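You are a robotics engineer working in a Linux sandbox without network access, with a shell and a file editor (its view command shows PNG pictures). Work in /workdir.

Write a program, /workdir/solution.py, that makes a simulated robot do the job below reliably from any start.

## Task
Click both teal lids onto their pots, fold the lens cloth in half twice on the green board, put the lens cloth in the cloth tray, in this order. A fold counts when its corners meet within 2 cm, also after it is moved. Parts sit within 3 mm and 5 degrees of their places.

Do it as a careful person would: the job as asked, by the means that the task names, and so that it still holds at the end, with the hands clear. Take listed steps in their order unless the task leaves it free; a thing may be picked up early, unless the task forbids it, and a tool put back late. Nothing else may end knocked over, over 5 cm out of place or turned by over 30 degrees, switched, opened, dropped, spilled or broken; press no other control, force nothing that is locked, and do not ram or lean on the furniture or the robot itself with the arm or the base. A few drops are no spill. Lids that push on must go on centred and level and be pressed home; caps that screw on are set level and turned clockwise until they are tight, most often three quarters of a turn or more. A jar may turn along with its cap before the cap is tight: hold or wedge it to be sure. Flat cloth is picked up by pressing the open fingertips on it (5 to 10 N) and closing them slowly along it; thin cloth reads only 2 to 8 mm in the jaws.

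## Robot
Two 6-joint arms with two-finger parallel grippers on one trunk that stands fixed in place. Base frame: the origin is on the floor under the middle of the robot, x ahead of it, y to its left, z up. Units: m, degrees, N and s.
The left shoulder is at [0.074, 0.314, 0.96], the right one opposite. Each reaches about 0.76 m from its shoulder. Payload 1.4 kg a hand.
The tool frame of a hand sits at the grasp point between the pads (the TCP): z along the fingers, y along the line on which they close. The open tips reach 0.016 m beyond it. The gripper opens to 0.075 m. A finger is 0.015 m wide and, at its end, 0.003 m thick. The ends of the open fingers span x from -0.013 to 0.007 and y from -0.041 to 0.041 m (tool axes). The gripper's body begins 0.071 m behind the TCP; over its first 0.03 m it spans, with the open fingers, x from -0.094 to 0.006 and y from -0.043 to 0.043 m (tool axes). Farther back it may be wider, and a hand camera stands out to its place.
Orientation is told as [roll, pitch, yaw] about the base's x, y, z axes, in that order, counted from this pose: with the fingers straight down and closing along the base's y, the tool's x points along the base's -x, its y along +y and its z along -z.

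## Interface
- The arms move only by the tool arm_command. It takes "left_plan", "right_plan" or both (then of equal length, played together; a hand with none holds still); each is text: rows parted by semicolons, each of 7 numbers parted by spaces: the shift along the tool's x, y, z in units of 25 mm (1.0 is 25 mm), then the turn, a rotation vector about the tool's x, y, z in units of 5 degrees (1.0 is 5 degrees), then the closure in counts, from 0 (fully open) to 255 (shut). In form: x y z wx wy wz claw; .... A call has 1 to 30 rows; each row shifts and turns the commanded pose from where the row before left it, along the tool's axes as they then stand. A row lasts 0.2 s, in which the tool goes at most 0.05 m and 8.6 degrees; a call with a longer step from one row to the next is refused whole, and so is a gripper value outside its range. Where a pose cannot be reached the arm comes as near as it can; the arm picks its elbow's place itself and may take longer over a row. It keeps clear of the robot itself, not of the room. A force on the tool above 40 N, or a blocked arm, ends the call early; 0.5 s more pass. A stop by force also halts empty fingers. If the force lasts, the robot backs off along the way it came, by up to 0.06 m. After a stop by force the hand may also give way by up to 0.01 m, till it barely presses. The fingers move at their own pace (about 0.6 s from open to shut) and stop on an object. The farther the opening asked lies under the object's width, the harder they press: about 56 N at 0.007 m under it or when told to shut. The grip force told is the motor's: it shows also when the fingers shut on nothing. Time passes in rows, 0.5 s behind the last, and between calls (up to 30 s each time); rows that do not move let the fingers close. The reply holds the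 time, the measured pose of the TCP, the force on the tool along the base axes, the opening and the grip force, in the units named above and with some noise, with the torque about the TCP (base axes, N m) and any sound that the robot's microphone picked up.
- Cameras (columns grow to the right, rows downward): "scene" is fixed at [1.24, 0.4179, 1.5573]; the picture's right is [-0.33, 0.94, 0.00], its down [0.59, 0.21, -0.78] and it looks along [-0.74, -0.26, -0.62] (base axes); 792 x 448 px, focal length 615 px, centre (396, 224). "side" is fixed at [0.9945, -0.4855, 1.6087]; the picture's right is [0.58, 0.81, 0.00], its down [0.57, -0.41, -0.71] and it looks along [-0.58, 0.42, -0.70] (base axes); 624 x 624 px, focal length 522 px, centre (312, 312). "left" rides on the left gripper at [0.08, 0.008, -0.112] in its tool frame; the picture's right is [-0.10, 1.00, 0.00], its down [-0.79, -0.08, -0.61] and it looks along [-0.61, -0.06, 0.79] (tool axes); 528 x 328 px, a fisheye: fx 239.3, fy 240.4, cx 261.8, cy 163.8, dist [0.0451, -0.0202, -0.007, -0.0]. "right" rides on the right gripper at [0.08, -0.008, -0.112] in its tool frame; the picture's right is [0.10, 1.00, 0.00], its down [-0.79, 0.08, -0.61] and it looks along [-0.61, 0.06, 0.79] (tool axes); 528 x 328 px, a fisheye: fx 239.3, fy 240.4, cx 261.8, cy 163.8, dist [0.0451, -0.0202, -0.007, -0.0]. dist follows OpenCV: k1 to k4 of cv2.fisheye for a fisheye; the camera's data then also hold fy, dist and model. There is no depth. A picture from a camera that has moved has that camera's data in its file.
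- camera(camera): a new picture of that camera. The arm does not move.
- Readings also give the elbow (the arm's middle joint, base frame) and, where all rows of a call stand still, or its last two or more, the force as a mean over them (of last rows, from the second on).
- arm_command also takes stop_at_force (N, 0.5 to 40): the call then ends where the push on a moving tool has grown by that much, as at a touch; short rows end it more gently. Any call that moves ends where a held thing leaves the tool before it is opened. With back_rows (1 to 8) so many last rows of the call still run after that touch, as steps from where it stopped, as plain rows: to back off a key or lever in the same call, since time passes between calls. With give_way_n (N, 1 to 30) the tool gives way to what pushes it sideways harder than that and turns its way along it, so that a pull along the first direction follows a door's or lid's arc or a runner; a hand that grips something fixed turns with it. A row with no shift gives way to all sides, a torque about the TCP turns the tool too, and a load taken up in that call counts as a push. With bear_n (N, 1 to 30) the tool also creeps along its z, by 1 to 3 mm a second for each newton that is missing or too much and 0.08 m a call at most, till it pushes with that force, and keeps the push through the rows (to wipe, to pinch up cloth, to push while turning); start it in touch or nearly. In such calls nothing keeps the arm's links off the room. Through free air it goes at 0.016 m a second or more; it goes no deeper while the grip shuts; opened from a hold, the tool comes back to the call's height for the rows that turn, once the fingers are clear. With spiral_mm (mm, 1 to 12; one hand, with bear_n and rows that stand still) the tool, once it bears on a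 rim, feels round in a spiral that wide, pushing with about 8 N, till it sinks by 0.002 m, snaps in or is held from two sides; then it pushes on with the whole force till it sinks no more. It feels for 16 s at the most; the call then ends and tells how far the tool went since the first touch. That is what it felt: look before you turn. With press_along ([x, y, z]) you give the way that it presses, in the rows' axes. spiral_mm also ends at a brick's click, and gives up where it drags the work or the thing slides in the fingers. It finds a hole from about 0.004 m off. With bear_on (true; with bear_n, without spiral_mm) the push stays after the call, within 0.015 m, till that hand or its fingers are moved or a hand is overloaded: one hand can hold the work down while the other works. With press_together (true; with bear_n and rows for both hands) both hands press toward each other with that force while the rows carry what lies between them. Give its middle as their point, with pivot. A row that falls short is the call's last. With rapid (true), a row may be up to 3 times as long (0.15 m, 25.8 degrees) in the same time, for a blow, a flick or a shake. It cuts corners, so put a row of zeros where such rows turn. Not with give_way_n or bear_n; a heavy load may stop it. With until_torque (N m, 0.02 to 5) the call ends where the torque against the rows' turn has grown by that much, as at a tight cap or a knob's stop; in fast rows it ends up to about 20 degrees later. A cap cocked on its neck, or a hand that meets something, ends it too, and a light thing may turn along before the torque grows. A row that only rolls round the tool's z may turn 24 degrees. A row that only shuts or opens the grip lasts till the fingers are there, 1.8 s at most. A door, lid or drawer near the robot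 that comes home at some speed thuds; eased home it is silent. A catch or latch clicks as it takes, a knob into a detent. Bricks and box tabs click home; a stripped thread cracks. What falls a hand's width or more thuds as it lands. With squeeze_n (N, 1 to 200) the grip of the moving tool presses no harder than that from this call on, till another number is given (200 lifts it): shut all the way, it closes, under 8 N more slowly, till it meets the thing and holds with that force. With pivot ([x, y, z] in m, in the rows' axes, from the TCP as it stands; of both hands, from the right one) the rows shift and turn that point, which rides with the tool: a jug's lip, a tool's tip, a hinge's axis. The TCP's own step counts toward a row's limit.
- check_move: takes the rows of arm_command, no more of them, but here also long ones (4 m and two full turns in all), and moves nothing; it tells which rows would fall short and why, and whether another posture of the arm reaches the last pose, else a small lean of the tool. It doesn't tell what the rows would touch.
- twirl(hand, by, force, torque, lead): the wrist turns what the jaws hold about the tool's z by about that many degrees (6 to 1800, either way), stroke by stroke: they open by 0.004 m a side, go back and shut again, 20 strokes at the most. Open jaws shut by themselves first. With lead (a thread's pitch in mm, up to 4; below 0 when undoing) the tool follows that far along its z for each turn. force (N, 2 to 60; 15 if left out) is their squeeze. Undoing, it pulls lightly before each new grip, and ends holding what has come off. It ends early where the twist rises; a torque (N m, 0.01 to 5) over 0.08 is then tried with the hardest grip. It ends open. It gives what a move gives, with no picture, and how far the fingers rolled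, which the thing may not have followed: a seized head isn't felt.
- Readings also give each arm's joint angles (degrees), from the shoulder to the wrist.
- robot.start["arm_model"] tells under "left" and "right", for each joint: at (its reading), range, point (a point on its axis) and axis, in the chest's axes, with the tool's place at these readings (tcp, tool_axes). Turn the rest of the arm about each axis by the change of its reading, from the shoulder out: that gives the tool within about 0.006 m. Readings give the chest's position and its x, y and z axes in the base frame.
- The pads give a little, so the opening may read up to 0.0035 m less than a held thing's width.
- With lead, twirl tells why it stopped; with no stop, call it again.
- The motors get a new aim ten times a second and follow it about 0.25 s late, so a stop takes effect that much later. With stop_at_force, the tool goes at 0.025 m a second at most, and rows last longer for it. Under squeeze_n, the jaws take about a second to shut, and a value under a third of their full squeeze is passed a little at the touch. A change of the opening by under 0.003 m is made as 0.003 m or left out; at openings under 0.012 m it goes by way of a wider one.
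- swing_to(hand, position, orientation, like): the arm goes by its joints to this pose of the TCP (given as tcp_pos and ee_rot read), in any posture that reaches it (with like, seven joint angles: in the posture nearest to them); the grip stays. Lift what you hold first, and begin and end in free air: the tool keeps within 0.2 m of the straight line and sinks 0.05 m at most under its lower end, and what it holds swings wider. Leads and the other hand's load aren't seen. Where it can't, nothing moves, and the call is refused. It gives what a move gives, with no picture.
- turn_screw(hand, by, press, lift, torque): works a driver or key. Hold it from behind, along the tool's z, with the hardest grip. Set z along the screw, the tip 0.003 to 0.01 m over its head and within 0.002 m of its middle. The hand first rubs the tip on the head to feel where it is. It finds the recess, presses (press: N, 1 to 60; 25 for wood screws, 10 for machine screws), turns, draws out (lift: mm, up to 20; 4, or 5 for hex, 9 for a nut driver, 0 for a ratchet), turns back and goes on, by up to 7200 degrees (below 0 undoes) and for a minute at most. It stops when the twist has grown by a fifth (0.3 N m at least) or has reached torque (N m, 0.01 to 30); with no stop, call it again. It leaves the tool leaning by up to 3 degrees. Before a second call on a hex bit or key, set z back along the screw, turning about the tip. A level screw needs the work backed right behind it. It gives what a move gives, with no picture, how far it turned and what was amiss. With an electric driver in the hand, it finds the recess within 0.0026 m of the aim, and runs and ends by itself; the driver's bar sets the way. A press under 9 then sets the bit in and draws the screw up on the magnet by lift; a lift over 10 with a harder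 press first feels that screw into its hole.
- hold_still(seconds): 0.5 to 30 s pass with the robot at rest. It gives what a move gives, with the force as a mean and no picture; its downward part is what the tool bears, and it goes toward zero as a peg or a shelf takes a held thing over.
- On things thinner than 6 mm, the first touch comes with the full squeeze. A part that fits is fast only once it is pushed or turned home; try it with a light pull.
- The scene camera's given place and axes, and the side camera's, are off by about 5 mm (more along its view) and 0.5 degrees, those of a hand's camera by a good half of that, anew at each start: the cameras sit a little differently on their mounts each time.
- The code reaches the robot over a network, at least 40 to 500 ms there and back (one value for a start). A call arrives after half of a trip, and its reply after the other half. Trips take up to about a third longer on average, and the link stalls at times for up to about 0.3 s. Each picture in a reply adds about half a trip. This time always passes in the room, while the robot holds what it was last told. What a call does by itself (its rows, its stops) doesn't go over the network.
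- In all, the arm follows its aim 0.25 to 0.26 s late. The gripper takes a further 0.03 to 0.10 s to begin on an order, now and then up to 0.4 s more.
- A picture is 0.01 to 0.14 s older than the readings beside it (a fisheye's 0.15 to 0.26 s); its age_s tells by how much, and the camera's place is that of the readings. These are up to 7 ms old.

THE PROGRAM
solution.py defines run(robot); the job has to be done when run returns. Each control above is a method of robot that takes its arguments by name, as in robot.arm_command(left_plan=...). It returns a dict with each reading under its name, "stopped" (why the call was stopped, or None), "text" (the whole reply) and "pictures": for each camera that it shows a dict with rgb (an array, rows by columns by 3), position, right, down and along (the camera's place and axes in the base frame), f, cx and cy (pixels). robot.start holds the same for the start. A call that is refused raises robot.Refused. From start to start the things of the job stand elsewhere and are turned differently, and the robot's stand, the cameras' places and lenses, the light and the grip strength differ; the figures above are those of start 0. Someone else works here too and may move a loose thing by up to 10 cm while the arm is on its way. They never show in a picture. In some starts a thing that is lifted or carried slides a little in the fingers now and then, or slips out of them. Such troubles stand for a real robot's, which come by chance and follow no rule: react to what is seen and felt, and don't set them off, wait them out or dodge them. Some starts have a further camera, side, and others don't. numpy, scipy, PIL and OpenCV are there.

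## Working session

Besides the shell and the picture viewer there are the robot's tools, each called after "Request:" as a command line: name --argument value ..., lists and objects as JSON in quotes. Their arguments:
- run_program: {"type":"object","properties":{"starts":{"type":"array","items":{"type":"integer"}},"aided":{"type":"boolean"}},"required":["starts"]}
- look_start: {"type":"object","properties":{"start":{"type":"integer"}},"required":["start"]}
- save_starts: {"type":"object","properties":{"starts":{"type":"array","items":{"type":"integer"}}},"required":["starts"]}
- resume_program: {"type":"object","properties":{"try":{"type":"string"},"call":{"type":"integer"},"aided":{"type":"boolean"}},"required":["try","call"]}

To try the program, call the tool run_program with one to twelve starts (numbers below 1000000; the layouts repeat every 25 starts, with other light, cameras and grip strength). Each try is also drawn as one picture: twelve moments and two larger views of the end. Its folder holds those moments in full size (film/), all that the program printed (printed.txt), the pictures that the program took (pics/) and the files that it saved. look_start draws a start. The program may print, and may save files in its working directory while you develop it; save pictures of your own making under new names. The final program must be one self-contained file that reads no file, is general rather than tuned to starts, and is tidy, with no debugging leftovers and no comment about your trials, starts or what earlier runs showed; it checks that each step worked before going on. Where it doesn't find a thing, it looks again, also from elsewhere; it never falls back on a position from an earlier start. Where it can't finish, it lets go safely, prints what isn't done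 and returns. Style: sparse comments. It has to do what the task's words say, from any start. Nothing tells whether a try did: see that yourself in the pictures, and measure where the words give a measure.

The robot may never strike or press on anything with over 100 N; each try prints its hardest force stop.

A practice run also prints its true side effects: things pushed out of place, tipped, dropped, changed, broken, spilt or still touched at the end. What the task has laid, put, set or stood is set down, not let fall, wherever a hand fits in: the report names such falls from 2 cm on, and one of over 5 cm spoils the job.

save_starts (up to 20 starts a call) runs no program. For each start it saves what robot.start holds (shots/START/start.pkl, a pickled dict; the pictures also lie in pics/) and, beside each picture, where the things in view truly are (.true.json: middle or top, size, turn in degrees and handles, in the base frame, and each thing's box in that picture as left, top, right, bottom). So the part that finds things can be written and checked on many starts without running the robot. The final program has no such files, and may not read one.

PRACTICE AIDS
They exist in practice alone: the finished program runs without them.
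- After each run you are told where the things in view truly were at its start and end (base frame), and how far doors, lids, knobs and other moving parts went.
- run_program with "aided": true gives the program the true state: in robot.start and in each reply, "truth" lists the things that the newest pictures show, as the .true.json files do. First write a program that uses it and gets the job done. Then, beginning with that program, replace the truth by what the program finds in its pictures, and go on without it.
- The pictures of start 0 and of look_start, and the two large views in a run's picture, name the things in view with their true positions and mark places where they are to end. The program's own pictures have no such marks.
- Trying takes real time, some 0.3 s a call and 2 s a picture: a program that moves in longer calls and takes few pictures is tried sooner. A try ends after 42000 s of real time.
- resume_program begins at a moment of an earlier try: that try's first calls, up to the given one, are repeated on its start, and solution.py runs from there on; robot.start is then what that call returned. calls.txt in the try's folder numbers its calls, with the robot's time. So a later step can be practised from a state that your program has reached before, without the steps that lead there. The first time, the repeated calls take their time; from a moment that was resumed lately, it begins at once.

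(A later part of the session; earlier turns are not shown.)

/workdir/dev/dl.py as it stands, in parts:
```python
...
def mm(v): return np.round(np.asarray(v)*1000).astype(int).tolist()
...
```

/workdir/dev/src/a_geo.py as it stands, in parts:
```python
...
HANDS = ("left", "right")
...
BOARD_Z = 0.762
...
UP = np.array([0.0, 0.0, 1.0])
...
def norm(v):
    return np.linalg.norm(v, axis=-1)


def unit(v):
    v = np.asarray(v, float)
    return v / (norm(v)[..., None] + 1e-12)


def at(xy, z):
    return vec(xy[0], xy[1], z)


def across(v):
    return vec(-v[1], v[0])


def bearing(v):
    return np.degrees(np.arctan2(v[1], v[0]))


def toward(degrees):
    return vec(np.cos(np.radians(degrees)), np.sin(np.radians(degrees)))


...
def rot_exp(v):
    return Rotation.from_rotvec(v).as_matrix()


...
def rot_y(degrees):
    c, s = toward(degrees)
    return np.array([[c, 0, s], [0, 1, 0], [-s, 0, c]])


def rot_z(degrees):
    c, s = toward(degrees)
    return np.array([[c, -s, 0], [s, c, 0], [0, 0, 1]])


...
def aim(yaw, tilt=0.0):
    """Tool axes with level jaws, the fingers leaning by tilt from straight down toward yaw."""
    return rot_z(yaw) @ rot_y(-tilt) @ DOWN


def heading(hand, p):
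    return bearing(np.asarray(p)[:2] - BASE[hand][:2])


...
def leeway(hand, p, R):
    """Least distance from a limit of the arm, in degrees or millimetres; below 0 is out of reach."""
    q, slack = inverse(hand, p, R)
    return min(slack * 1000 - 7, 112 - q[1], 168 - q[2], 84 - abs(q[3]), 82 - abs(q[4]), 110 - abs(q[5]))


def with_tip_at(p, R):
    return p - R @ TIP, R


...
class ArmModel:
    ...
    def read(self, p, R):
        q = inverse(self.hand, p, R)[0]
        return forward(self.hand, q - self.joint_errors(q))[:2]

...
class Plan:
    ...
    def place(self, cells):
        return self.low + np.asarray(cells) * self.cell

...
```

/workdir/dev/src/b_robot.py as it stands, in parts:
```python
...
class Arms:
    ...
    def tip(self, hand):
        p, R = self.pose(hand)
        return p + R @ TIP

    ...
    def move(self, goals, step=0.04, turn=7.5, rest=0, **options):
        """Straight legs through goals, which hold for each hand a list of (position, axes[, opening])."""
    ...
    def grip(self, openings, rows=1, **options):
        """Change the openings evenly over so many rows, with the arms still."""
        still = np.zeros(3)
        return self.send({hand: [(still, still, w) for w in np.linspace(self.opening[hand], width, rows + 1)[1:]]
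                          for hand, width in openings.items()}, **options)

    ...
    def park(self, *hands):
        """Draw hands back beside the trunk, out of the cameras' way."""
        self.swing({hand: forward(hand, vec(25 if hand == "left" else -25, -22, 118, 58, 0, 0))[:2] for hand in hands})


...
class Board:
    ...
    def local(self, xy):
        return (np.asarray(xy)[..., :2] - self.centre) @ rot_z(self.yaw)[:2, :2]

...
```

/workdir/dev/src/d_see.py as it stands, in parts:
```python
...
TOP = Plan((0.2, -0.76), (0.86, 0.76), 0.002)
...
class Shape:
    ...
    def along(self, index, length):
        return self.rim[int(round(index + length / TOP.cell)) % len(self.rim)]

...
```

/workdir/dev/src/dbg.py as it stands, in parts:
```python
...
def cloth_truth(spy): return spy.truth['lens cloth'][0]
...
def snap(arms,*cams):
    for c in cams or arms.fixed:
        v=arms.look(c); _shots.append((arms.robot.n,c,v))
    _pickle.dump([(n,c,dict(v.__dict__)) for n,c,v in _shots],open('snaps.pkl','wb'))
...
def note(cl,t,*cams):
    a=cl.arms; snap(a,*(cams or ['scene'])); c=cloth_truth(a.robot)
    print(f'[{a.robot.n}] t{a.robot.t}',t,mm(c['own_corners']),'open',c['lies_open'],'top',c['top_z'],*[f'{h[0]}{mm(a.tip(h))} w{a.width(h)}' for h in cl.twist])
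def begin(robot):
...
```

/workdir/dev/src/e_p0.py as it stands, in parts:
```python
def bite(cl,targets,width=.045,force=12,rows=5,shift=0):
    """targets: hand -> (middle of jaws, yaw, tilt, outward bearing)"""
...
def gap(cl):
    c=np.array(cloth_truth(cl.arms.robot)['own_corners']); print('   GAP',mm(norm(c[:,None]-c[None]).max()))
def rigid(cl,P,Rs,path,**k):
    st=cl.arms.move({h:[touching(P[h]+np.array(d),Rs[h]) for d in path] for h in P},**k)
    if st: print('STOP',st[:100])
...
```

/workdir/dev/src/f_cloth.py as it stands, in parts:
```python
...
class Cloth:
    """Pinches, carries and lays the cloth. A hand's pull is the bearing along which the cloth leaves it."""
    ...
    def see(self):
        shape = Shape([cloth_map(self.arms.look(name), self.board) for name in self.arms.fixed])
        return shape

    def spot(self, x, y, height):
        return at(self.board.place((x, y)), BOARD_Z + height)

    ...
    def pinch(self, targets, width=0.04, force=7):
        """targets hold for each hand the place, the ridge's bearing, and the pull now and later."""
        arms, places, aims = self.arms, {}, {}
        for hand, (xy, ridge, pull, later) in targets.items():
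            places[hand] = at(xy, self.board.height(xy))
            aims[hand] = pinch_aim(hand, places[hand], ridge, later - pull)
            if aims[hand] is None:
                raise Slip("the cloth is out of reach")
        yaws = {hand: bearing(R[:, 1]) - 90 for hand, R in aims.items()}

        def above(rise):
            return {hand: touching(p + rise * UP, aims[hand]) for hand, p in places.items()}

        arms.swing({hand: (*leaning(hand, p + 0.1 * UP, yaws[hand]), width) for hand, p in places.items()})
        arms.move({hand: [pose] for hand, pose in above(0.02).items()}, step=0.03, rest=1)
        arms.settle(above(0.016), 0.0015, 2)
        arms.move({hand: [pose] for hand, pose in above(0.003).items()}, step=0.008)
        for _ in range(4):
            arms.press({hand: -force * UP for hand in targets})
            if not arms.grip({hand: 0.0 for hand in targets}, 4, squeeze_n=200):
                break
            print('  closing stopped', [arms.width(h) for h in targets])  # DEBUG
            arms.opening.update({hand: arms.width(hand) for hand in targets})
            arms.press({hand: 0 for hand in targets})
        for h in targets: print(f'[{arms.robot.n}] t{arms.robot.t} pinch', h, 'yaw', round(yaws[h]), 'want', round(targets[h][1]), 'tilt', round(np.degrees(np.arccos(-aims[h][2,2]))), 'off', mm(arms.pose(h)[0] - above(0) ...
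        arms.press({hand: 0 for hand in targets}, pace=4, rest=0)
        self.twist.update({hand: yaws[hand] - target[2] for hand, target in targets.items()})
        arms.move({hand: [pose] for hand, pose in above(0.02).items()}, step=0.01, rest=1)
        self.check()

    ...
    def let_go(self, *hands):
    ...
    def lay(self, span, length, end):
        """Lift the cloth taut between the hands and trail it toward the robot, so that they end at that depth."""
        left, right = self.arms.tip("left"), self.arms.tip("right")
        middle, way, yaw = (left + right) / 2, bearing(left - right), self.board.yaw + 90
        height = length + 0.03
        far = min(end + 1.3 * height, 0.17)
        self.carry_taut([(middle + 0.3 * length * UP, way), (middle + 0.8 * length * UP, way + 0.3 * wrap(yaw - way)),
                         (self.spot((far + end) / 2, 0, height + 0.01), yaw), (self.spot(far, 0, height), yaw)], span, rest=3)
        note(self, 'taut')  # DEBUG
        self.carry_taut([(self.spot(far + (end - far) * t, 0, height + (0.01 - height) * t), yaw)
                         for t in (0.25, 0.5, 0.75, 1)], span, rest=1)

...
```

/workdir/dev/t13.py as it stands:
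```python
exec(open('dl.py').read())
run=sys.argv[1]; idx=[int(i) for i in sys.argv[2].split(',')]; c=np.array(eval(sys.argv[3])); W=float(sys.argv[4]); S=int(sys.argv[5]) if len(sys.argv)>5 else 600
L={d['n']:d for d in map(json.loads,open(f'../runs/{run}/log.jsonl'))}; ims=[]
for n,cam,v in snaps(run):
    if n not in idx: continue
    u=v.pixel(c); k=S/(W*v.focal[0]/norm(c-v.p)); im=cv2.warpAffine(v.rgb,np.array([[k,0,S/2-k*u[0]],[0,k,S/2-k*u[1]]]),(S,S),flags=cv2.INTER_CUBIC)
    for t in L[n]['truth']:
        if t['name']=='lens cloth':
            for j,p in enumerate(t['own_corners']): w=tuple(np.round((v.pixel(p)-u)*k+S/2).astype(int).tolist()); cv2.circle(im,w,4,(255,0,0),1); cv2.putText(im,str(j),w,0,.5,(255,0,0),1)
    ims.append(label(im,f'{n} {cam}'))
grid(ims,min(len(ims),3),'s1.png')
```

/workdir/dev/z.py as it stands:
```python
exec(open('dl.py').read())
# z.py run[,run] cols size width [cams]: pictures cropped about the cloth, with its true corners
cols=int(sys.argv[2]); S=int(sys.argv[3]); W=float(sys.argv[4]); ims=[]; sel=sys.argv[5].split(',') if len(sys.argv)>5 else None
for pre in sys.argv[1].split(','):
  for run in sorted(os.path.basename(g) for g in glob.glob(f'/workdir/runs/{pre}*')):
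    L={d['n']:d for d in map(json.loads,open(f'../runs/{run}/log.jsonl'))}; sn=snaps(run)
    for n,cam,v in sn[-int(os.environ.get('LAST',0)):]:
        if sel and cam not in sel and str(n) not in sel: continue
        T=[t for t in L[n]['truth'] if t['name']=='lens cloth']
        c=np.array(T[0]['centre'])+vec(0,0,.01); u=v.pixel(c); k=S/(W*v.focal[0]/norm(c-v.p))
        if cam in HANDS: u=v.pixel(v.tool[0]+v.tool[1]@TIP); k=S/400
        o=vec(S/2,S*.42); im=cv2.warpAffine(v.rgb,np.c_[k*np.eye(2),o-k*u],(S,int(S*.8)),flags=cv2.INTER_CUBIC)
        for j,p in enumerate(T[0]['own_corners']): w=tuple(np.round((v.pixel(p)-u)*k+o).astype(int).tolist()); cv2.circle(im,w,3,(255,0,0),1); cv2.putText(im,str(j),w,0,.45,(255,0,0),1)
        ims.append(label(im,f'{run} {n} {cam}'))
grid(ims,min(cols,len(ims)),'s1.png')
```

View /workdir/dev/s1.png

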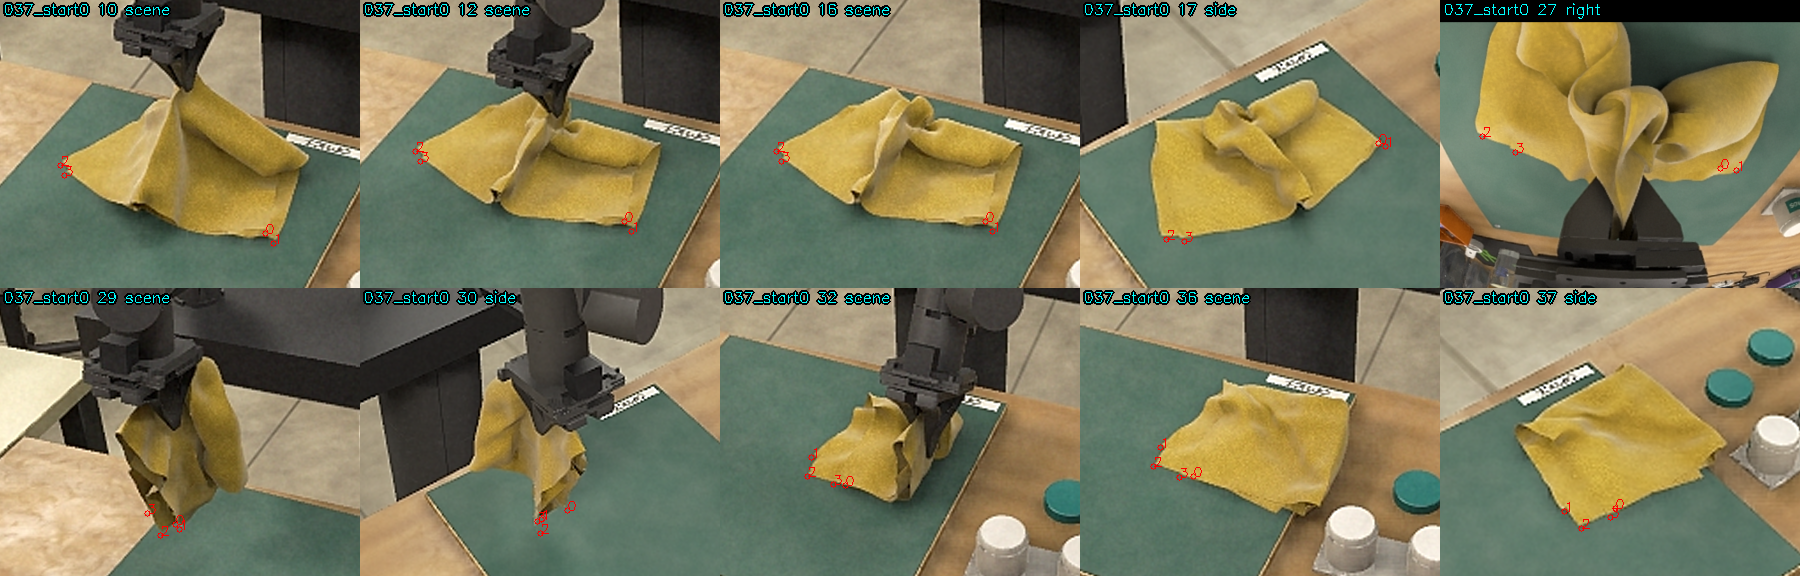

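```bash
cd /workdir/dev; cat >> src/e_p0.py <<'EOF'
def corners(cl): return np.array(cloth_truth(cl.arms.robot)['own_corners'])[:,:2]
def lean2(hand,p,yaw,way,roll):
    """like leaning, then rolled so that the fingers point against the bearing way"""
    out=heading(hand,p); Q=rot_exp(at(across(toward(way)),0)*np.radians(roll))
    poses=[with_tip_at(p,rot_z(out)@rot_y(-t)@rot_z(-out)@Q@aim(yaw)) for t in np.arange(0,70,2.5)]
    return max(poses,key=lambda q:min(leeway(hand,*q),4))
def fold1(cl,roll=40,inset=.025,width=.05):
    arms=cl.arms; note(cl,'flat'); c=corners(cl); far=c[np.argsort(-c[:,0])[:2]]; right,left=far[np.argsort(far[:,1])]
    side,way=norm(left-right),unit(left-right); middle,line=(left+right)/2+across(way)*side/2,bearing(way)
    cl.pinch({h:(middle+s*way*(side/2-inset),line,line+90+90*s,-90*s) for h,s in(('left',1),('right',-1))},width)
    span=cl.span()+.008; yaw=cl.board.yaw+90; m=(arms.tip('left')+arms.tip('right'))/2; H=.17; end=-.13; far=end+1.3*H
    def G(pts): return {h:[lean2(h,p+s*at(toward(w),0)*span/2,w+90+90*s+cl.twist[h],yaw+90,r) for p,w,r in pts] for h,s in(('left',1),('right',-1))}
    arms.move(G([(m+.05*UP,line,0),(m+.11*UP,line,0),(cl.spot((far+end)/2,0,H+.01),yaw,0),(cl.spot(far,0,H),yaw,0)]),step=.03,rest=3)
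    arms.move(G([(cl.spot(far+(end-far)*t,0,H+(.01-H)*t),yaw,roll*t) for t in(.25,.5,.75,1)]),step=.03,rest=1); note(cl,'laid')
    arms.grip({h:.018 for h in HANDS},2)
    arms.move(G([(cl.spot(end-.04,0,.025),yaw,roll),(cl.spot(end-.04,0,.09),yaw,roll)]),step=.02); cl.twist={}; arms.park(*HANDS); note(cl,'half','scene','side')
def fold2(cl,off=.027,inner=.038,width=.052):
    arms=cl.arms; c=corners(cl); k=np.argsort(c[:,1]); right,left=c[k[:2]].mean(0),c[k[2:]].mean(0); way=unit(left-right); out=-across(way); side=.316; yaw=bearing(out)
    m=(left+right)/2-way*off
    P,Rs=bite(cl,{'left':(m-out*(side/2-.008)-way*.004,yaw-45,38,180),'right':(m-out*(inner-width/2),yaw+88,38,0)},width=width)
    P['left'][:2]-=.004*out; P['right'][:2]+=.004*out; W=lambda y,z:at(way*y,z)
    rigid(cl,P,Rs,[W(0,.1),W(-.02,.21),W(-.11,.21)],step=.03,rest=3); note(cl,'hang','scene')
    rigid(cl,P,Rs,[W(.14,.006)],step=.03,rest=1); note(cl,'laid','scene')
    arms.grip({h:.03 for h in P},3); rigid(cl,P,Rs,[W(.14,.08)],step=.03); cl.twist={}; arms.park(*HANDS); note(cl,'quarter','scene','side'); gap(cl)
EOF
cat > src/e_p.py <<'EOF'
def run(robot):
    arms,board=begin(robot); cl=Cloth(arms,board); fold1(cl); fold2(cl)
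EOF
./b e_p0.py e_p.py
```

```text
built
```

Request:
resume_program --try "023_start0" --call 51 --aided true

```text
start 0: the program ran to its end; ended at 172 s after 36 calls; force stops 0; side effects: none; picture: runs/038_start0/film.png
truly, at the start (base frame, m): lens pad holder middle [0.554, 0.279, 0.774], turned -89.0 degrees; teal lid middle [0.434, 0.369, 0.756], turned -79.0 degrees; teal lid middle [0.454, 0.281, 0.756], turned -73.0 degrees; lens cloth middle [0.469, -0.308, 0.77], its own corners [[0.567, -0.278, 0.751], [0.519, -0.367, 0.751], [0.489, -0.356, 0.781], [0.36, -0.224, 0.751]], 30% lying open; green board top [0.494, -0.007, 0.762], turned -92.0 degrees; cloth tray top [0.45, 0.581, 0.754], turned -89.0 degrees; green board middle [0.494, -0.007, 0.756], turned -92.0 degrees; cloth tray middle [0.45, 0.581, 0.76], turned -89.0 degrees
truly, at the end (base frame, m): lens pad holder middle [0.554, 0.279, 0.774], turned -89.0 degrees; teal lid middle [0.434, 0.369, 0.756], turned -79.0 degrees; teal lid middle [0.454, 0.281, 0.756], turned -73.0 degrees; lens cloth middle [0.441, 0.059, 0.767], its own corners [[0.496, -0.007, 0.763], [0.503, 0.004, 0.763], [0.545, 0.003, 0.763], [0.516, -0.018, 0.764]], 28% lying open; green board top [0.494, -0.007, 0.762], turned -92.0 degrees; cloth tray top [0.45, 0.581, 0.754], turned -89.0 degrees; antistatic bag middle [0.38, -0.56, 0.761], turned -100.0 degrees; cloth tray middle [0.45, 0.581, 0.76], turned -89.0 degrees; grey instrument box middle [0.215, -0.725, 0.845], turned -86.0 degrees; antistatic bag middle [0.55, -0.535, 0.77], turned -78.0 degrees; stubby power driver middle [0.493, -0.675, 0.772], turned -28.0 degrees; relay middle [0.649, -0.296, 0.765], turned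 -82.0 degrees; capacitor middle [0.664, -0.379, 0.77], turned -82.0 degrees; terminal block middle [0.657, -0.338, 0.76], turned -82.0 degrees
[1] t0 flat [[555, 180, 762], [320, 127, 758], [301, -136, 774], [571, -137, 763]] open 0.83 top 0.786
[8] t106.0 pinch left yaw -87 want 93 tilt 0 off [-1, -1, 3] [-0. -0.  8.] w 0.0018
[8] t106.0 pinch right yaw -267 want 93 tilt 0 off [2, 1, 3] [-0.  0.  8.] w 0.0016
[13] t115.4 laid [[513, 136, 780], [511, 131, 764], [518, -159, 763], [478, -171, 764]] open 0.51 top 0.783 l[370, 131, 773] w0.0018 r[355, -136, 772] w0.0016
[18] t123.2 half [[513, 136, 780], [511, 131, 764], [518, -159, 763], [480, -171, 764]] open 0.52 top 0.788
[25] bite left yaw -47 off [-2, 1, 1] [7, 9, 2] w 0.0018 
[25] bite right yaw 86 off [-2, 0, 0] [-15, 1, 0] w 0.0025 
[29] t147.0 hang [[481, -80, 832], [483, -108, 816], [527, -182, 908], [499, -210, 889]] open 0.19 top 0.985 l[371, -156, 979] w0.0016 r[474, -134, 978] w0.0023
[31] t150.4 laid [[496, -7, 763], [506, 4, 765], [546, 8, 763], [518, -18, 766]] open 0.26 top 0.79 l[386, 86, 782] w0.0016 r[490, 116, 781] w0.0023
[36] t171.9 quarter [[496, -7, 763], [503, 4, 763], [545, 3, 763], [516, -18, 764]] open 0.28 top 0.791
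   GAP 50
```

```bash
cd /workdir/dev; python3 z.py 038 4 440 .42
```

```text
(no output)
```

View /workdir/dev/s1.png

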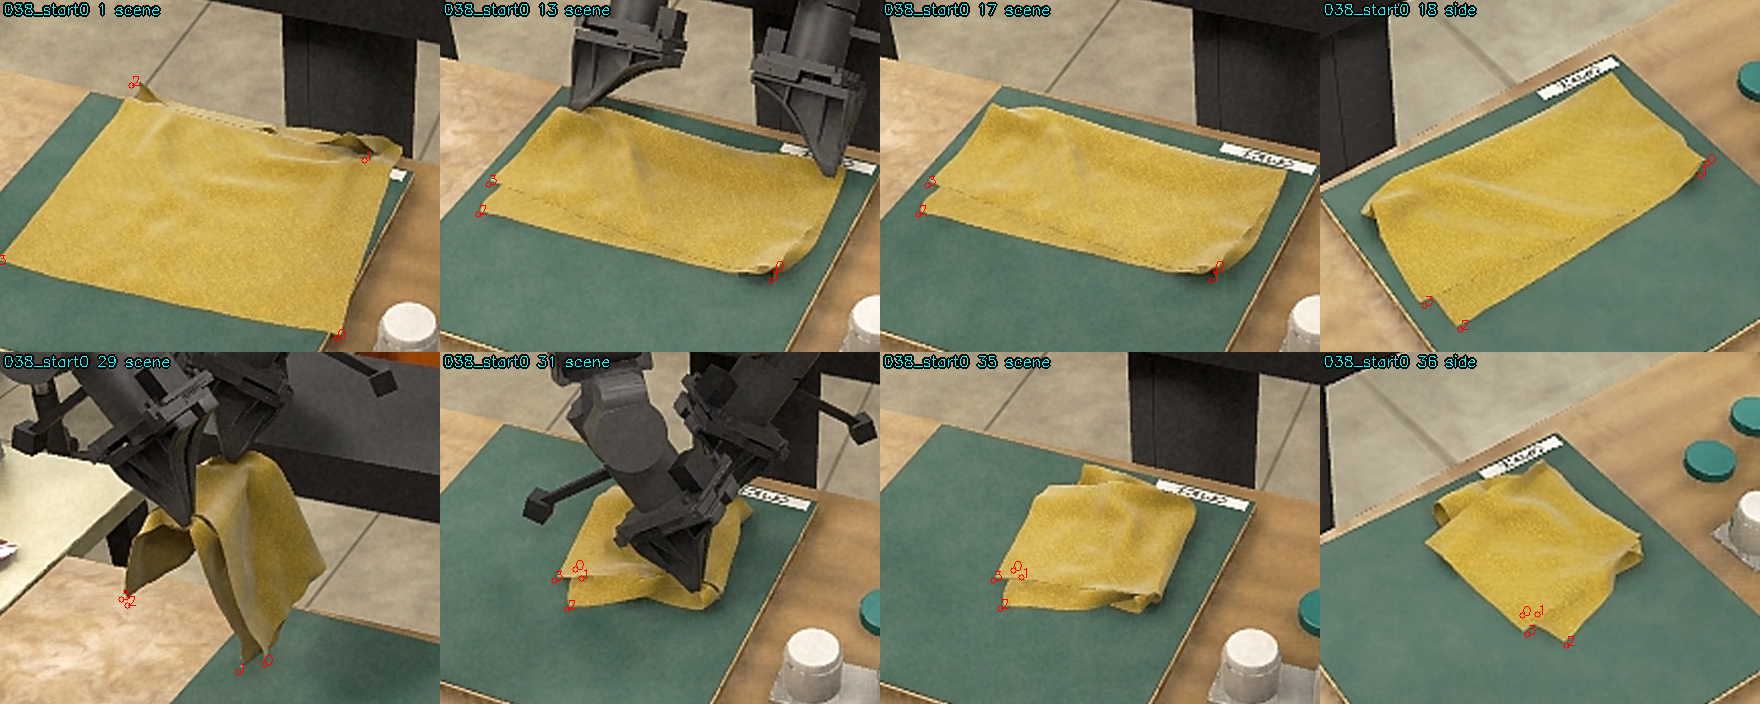

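```bash
cd /workdir/dev; python3 - <<'EOF'
exec(open('dl.py').read())
seen=set()
for f in sorted(glob.glob('../runs/0[0-3]*/log.jsonl')):
    for d in map(json.loads,open(f)):
        for t in d['truth']:
            if t['name']=='lens cloth' and 'own_corners' in t and .44<t['lies_open']<.6 and t['top_z']<.8 and d['call']=='camera':
                o=np.array(t['own_corners']); c=np.array(t['corners']); D=norm(c[:,None]-o[None]); key=tuple(np.round(o[:,:2].ravel()*100))
                if key in seen or np.sort(norm(o[:,None]-o[None]),1)[:,1].max()>.06: continue
                seen.add(key); print(f[8:20],d['n'],[(mm(np.sort(D[k])[:2]),mm(c[k,2]-.762)) for k in range(4) if D[k].min()>.1])
EOF
python3 t13.py 038_start0 1,17,18 "(.44,0,.77)" .46 600
```

```text
023_start0/l 69 [([153, 154], 9), ([142, 155], 2)]
023_start23/ 70 [([139, 153], 4), ([153, 156], 11)]
025_start0/l 51 [([140, 150], 1), ([126, 136], 3)]
026_start0/l 20 [([145, 151], 15), ([127, 140], 16)]
026_start0/l 34 [([139, 158], 2), ([140, 153], 1)]
026_start0/l 43 [([138, 141], 1), ([141, 154], 3)]
027_start0/l 8 [([150, 156], 13), ([139, 171], 7)]
027_start0/l 18 [([141, 152], 16), ([139, 171], 7)]
028_start0/l 11 [([151, 151], 14), ([141, 161], 3)]
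029_start0/l 5 [([147, 150], 14), ([125, 162], 2)]
029_start0/l 9 [([140, 150], 1), ([121, 162], 12)]
029_start0/l 11 [([140, 156], 1), ([119, 161], 20)]
029_start0/l 13 [([136, 161], 11), ([117, 159], 25)]
030_start0/l 11 [([152, 154], 10), ([141, 156], 2)]
030_start0/l 13 [([140, 150], 1), ([141, 158], 5)]
030_start0/l 15 [([139, 158], 1), ([141, 160], 5)]
032_start0/l 10 [([129, 140], 13), ([130, 163], 15)]
033_start0/l 9 [([153, 156], 4), ([149, 153], 19)]
038_start0/l 13 [([146, 147], 18), ([106, 145], 1)]
```

View /workdir/dev/s1.png

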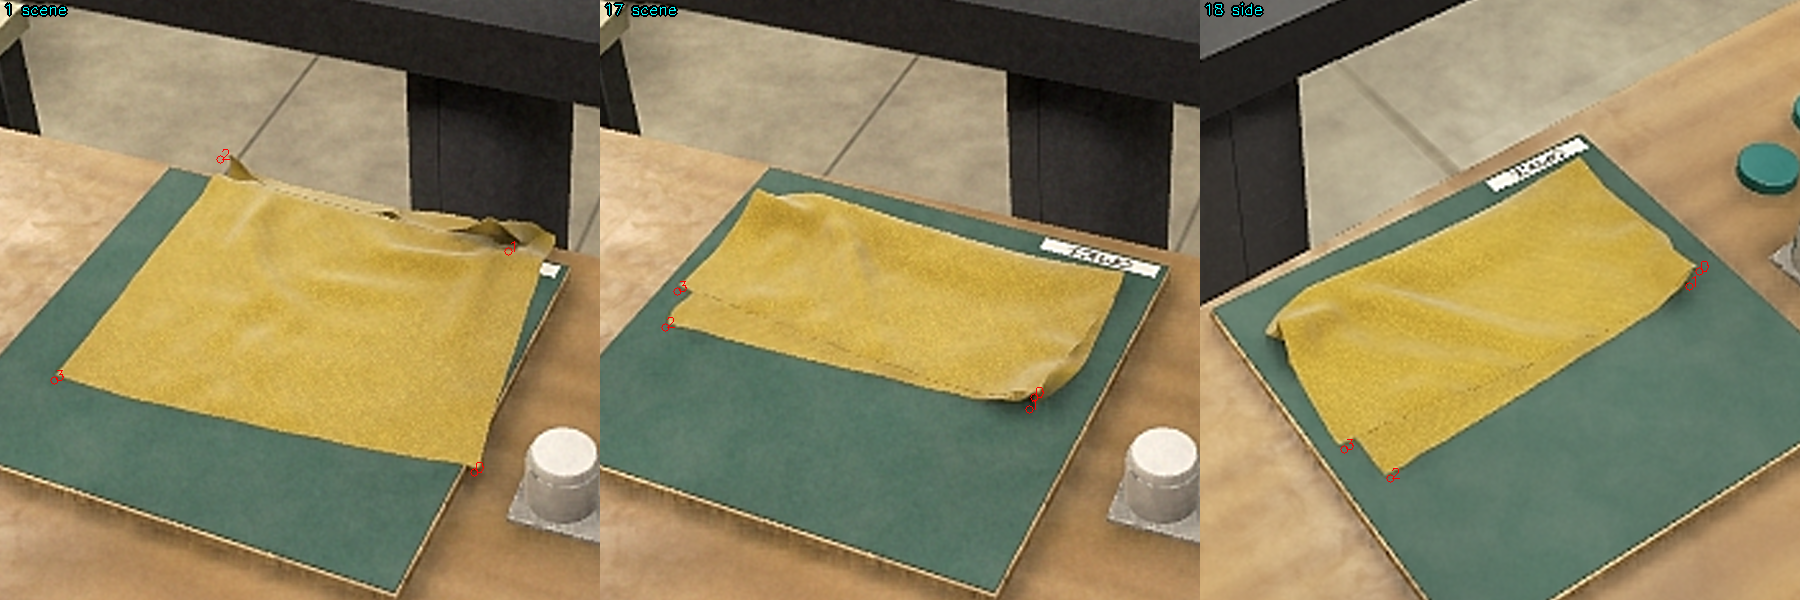

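```bash
cd /workdir/dev; cat >> src/e_p0.py <<'EOF'
SIDE=.32
def pairs(cl):
    T=cloth_truth(cl.arms.robot); c=np.array(T['own_corners']); k=np.argsort(c[:,1]); top=cl.topk
    out=[]
    for pr in (k[2:],k[:2]):
        t,b=(pr if pr[0] in top else pr[::-1]); out.append(mm(c[t]-c[b]))
    return out,mm(T['top_z']-BOARD_Z),T['lies_open']
def fold1b(cl,roll=40,inset=.015,width=.045,extra=.008,shake=0,H=.17,bias=0,run=1.3,force=7):
    arms=cl.arms; S=cl.see(); snap(arms,'scene'); c=corners(cl); cl.topk=np.argsort(-c[:,0])[:2]
    tips=sorted(S.tips(),key=lambda t:-cl.board.local(t.place)[0])[:2]; tips.sort(key=lambda t:-t.place[1]); P={};E={}
    for h,t,s in zip(HANDS,tips,(1,-1)):
        k=next(k for k in range(40,200) if norm(S.along(t.index,s*k*TOP.cell)-t.place)>SIDE/2-.003-bias); E[h]=S.along(t.index,s*k*TOP.cell)
    way=unit(E['left']-E['right']); line=bearing(way)
    cl.pinch({h:(E[h]-s*way*inset,line,line+90+90*s,-90*s) for h,s in(('left',1),('right',-1))},width,force)
    span=cl.span()+extra; yaw=cl.board.yaw+90; m=(arms.tip('left')+arms.tip('right'))/2; end=-.13; far=end+run*H
    def G(pts): return {h:[lean2(h,p+s*at(toward(w),0)*span/2,w+90+90*s+cl.twist[h],yaw+90,r) for p,w,r in pts] for h,s in(('left',1),('right',-1))}
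    arms.move(G([(m+.05*UP,line,0),(m+.11*UP,line,0),(cl.spot((far+end)/2,0,H+.01),yaw,0),(cl.spot(far,0,H),yaw,0)]),step=.03,rest=3)
    if shake: arms.move(G([(cl.spot(far+d,0,H+.02),yaw,0) for d in(-.04,0,-.04,0)]),step=.045,rest=4)
    st=arms.move(G([(cl.spot(far+(end-far)*t,0,H+(.01-H)*t),yaw,roll*t) for t in(.25,.5,.75,1)]),step=.03,rest=1)
    arms.grip({h:.018 for h in HANDS},2)
    arms.move(G([(cl.spot(end-.04,0,.025),yaw,roll),(cl.spot(end-.04,0,.09),yaw,roll)]),step=.02); cl.twist={}; arms.park(*HANDS); snap(arms,'scene')
    return pairs(cl),mm([norm(c[cl.topk]-t.place).min() for t in tips]),mm(norm(E['left']-E['right']))
def unfold(cl):
    c=corners(cl)[cl.topk]; left,right=c[np.argsort(-c[:,1])]; way=unit(left-right); line=bearing(way)
    cl.pinch({h:(p-s*way*.018+across(way)*.03,line,line+90+90*s,-90*s) for h,p,s in(('left',left,1),('right',right,-1))},.04)
    cl.lay(cl.span()+.008,.29,-.165); cl.let_go(*HANDS)
EOF
sed -i "s/^        for h in targets: print(f'\[{arms.robot.n}\] t/        for h in targets if VERBOSE else (): print(f'[{arms.robot.n}] t/; s/^        note(self, 'taut')  # DEBUG/        VERBOSE and note(self, 'taut')  # DEBUG/" src/f_cloth.py; sed -i '1a VERBOSE=0' src/dbg.py
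cat > src/e_p.py <<'EOF'
def run(robot):
    arms,board=begin(robot); cl=Cloth(arms,board)
    for k in (dict(),dict(roll=0),dict(inset=.01,width=.04),dict(extra=.02),dict(shake=1,run=1.6),dict(),dict(roll=0,extra=.02),dict(inset=.01,width=.04,extra=.02)):
        print(arms.robot.n,k,fold1b(cl,**k)); unfold(cl)
EOF
./b e_p0.py e_p.py
```

```text
built
```

Request:
resume_program --try "023_start0" --call 51 --aided true

```text
start 0: the program crashed; ended at 614 s after 237 calls; force stops 0; side effects: none; picture: runs/039_start0/film.png
truly, at the start (base frame, m): lens pad holder middle [0.554, 0.279, 0.774], turned -89.0 degrees; teal lid middle [0.434, 0.369, 0.756], turned -79.0 degrees; teal lid middle [0.454, 0.281, 0.756], turned -73.0 degrees; lens cloth middle [0.469, -0.308, 0.77], its own corners [[0.567, -0.278, 0.751], [0.519, -0.367, 0.751], [0.489, -0.356, 0.781], [0.36, -0.224, 0.751]], 30% lying open; green board top [0.494, -0.007, 0.762], turned -92.0 degrees; cloth tray top [0.45, 0.581, 0.754], turned -89.0 degrees; green board middle [0.494, -0.007, 0.756], turned -92.0 degrees; cloth tray middle [0.45, 0.581, 0.76], turned -89.0 degrees
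truly, at the end (base frame, m): lens pad holder middle [0.554, 0.279, 0.774], turned -89.0 degrees; teal lid middle [0.434, 0.369, 0.756], turned -79.0 degrees; teal lid middle [0.454, 0.281, 0.756], turned -73.0 degrees; lens cloth middle [0.454, -0.006, 0.764], its own corners [[0.354, 0.15, 0.77], [0.592, 0.131, 0.763], [0.602, -0.163, 0.763], [0.354, -0.152, 0.772]], 90% lying open; green board top [0.494, -0.007, 0.762], turned -92.0 degrees; cloth tray top [0.45, 0.581, 0.754], turned -89.0 degrees; green board middle [0.494, -0.007, 0.756], turned -92.0 degrees; relay middle [0.649, -0.296, 0.765], turned -82.0 degrees; relay middle [0.685, -0.291, 0.765], turned -82.0 degrees; terminal block middle [0.657, -0.338, 0.76], turned -82.0 degrees; open parts tray middle [0.675, -0.335, 0.767], turned -82.0 degrees; terminal block middle [0.689, -0.333, 0.76], turned -82.0 degrees; capacitor middle [0.664, -0.379, 0.77], turned -82.0 degrees; capacitor middle [0.697, -0.374, 0.77], turned -82.0 degrees; water bottle middle [0.798, -0.212, 0.864], turned -125.0 degrees; bottle cap middle [0.798, -0.212, 0.971], turned -125.0 degrees
0 {} (([[16, 33, 13], [1, 1, 2]], 20, 0.5), [5, 5], 304)
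32 {'roll': 0} (([[-5, -14, 1], [0, 0, 1]], 13, 0.5), [9, 3], 318)
64 {'inset': 0.01, 'width': 0.04} (([[-4, 20, 8], [-2, 3, 1]], 16, 0.5), [1, 3], 317)
95 {'extra': 0.02} (([[28, -27, 0], [-2, -21, 0]], 16, 0.53), [13, 4], 318)
126 {'shake': 1, 'run': 1.6} (([[11, 26, 0], [1, 4, 0]], 12, 0.51), [3, 4], 316)
159 {} (([[17, -22, 0], [-3, -12, 0]], 17, 0.5), [12, 5], 316)
  closing stopped [0.0137, 0.0113]
  closing stopped [0.0074, 0.0056]
190 {'roll': 0, 'extra': 0.02} (([[11, 21, 0], [-1, 5, 1]], 10, 0.5), [3, 5], 314)
Traceback (most recent call last):
  File "solution.py", line 1348, in run
    print(arms.robot.n,k,fold1b(cl,**k)); unfold(cl)
                         ~~~~~~^^^^^^^^
  File "solution.py", line 1332, in fold1b
    cl.pinch({h:(E[h]-s*way*inset,line,line+90+90*s,-90*s) for h,s in(('left',1),('right',-1))},width,force)
    ~~~~~~~~^^^^^^^^^^^^^^^^^^^^^^^^^^^^^^^^^^^^^^^^^^^^^^^^^^^^^^^^^^^^^^^^^^^^^^^^^^^^^^^^^^^^^^^^^^^^^^^^
  File "solution.py", line 1084, in pinch
    self.check()
    ~~~~~~~~~~^^
  File "solution.py", line 1088, in check
    raise Slip("the cloth is not in the fingers")
<run_path>.Slip: the cloth is not in the fingers
```

```bash
cd /workdir/dev; python3 z.py 039 6 300 .46
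```

```text
(no output)
```

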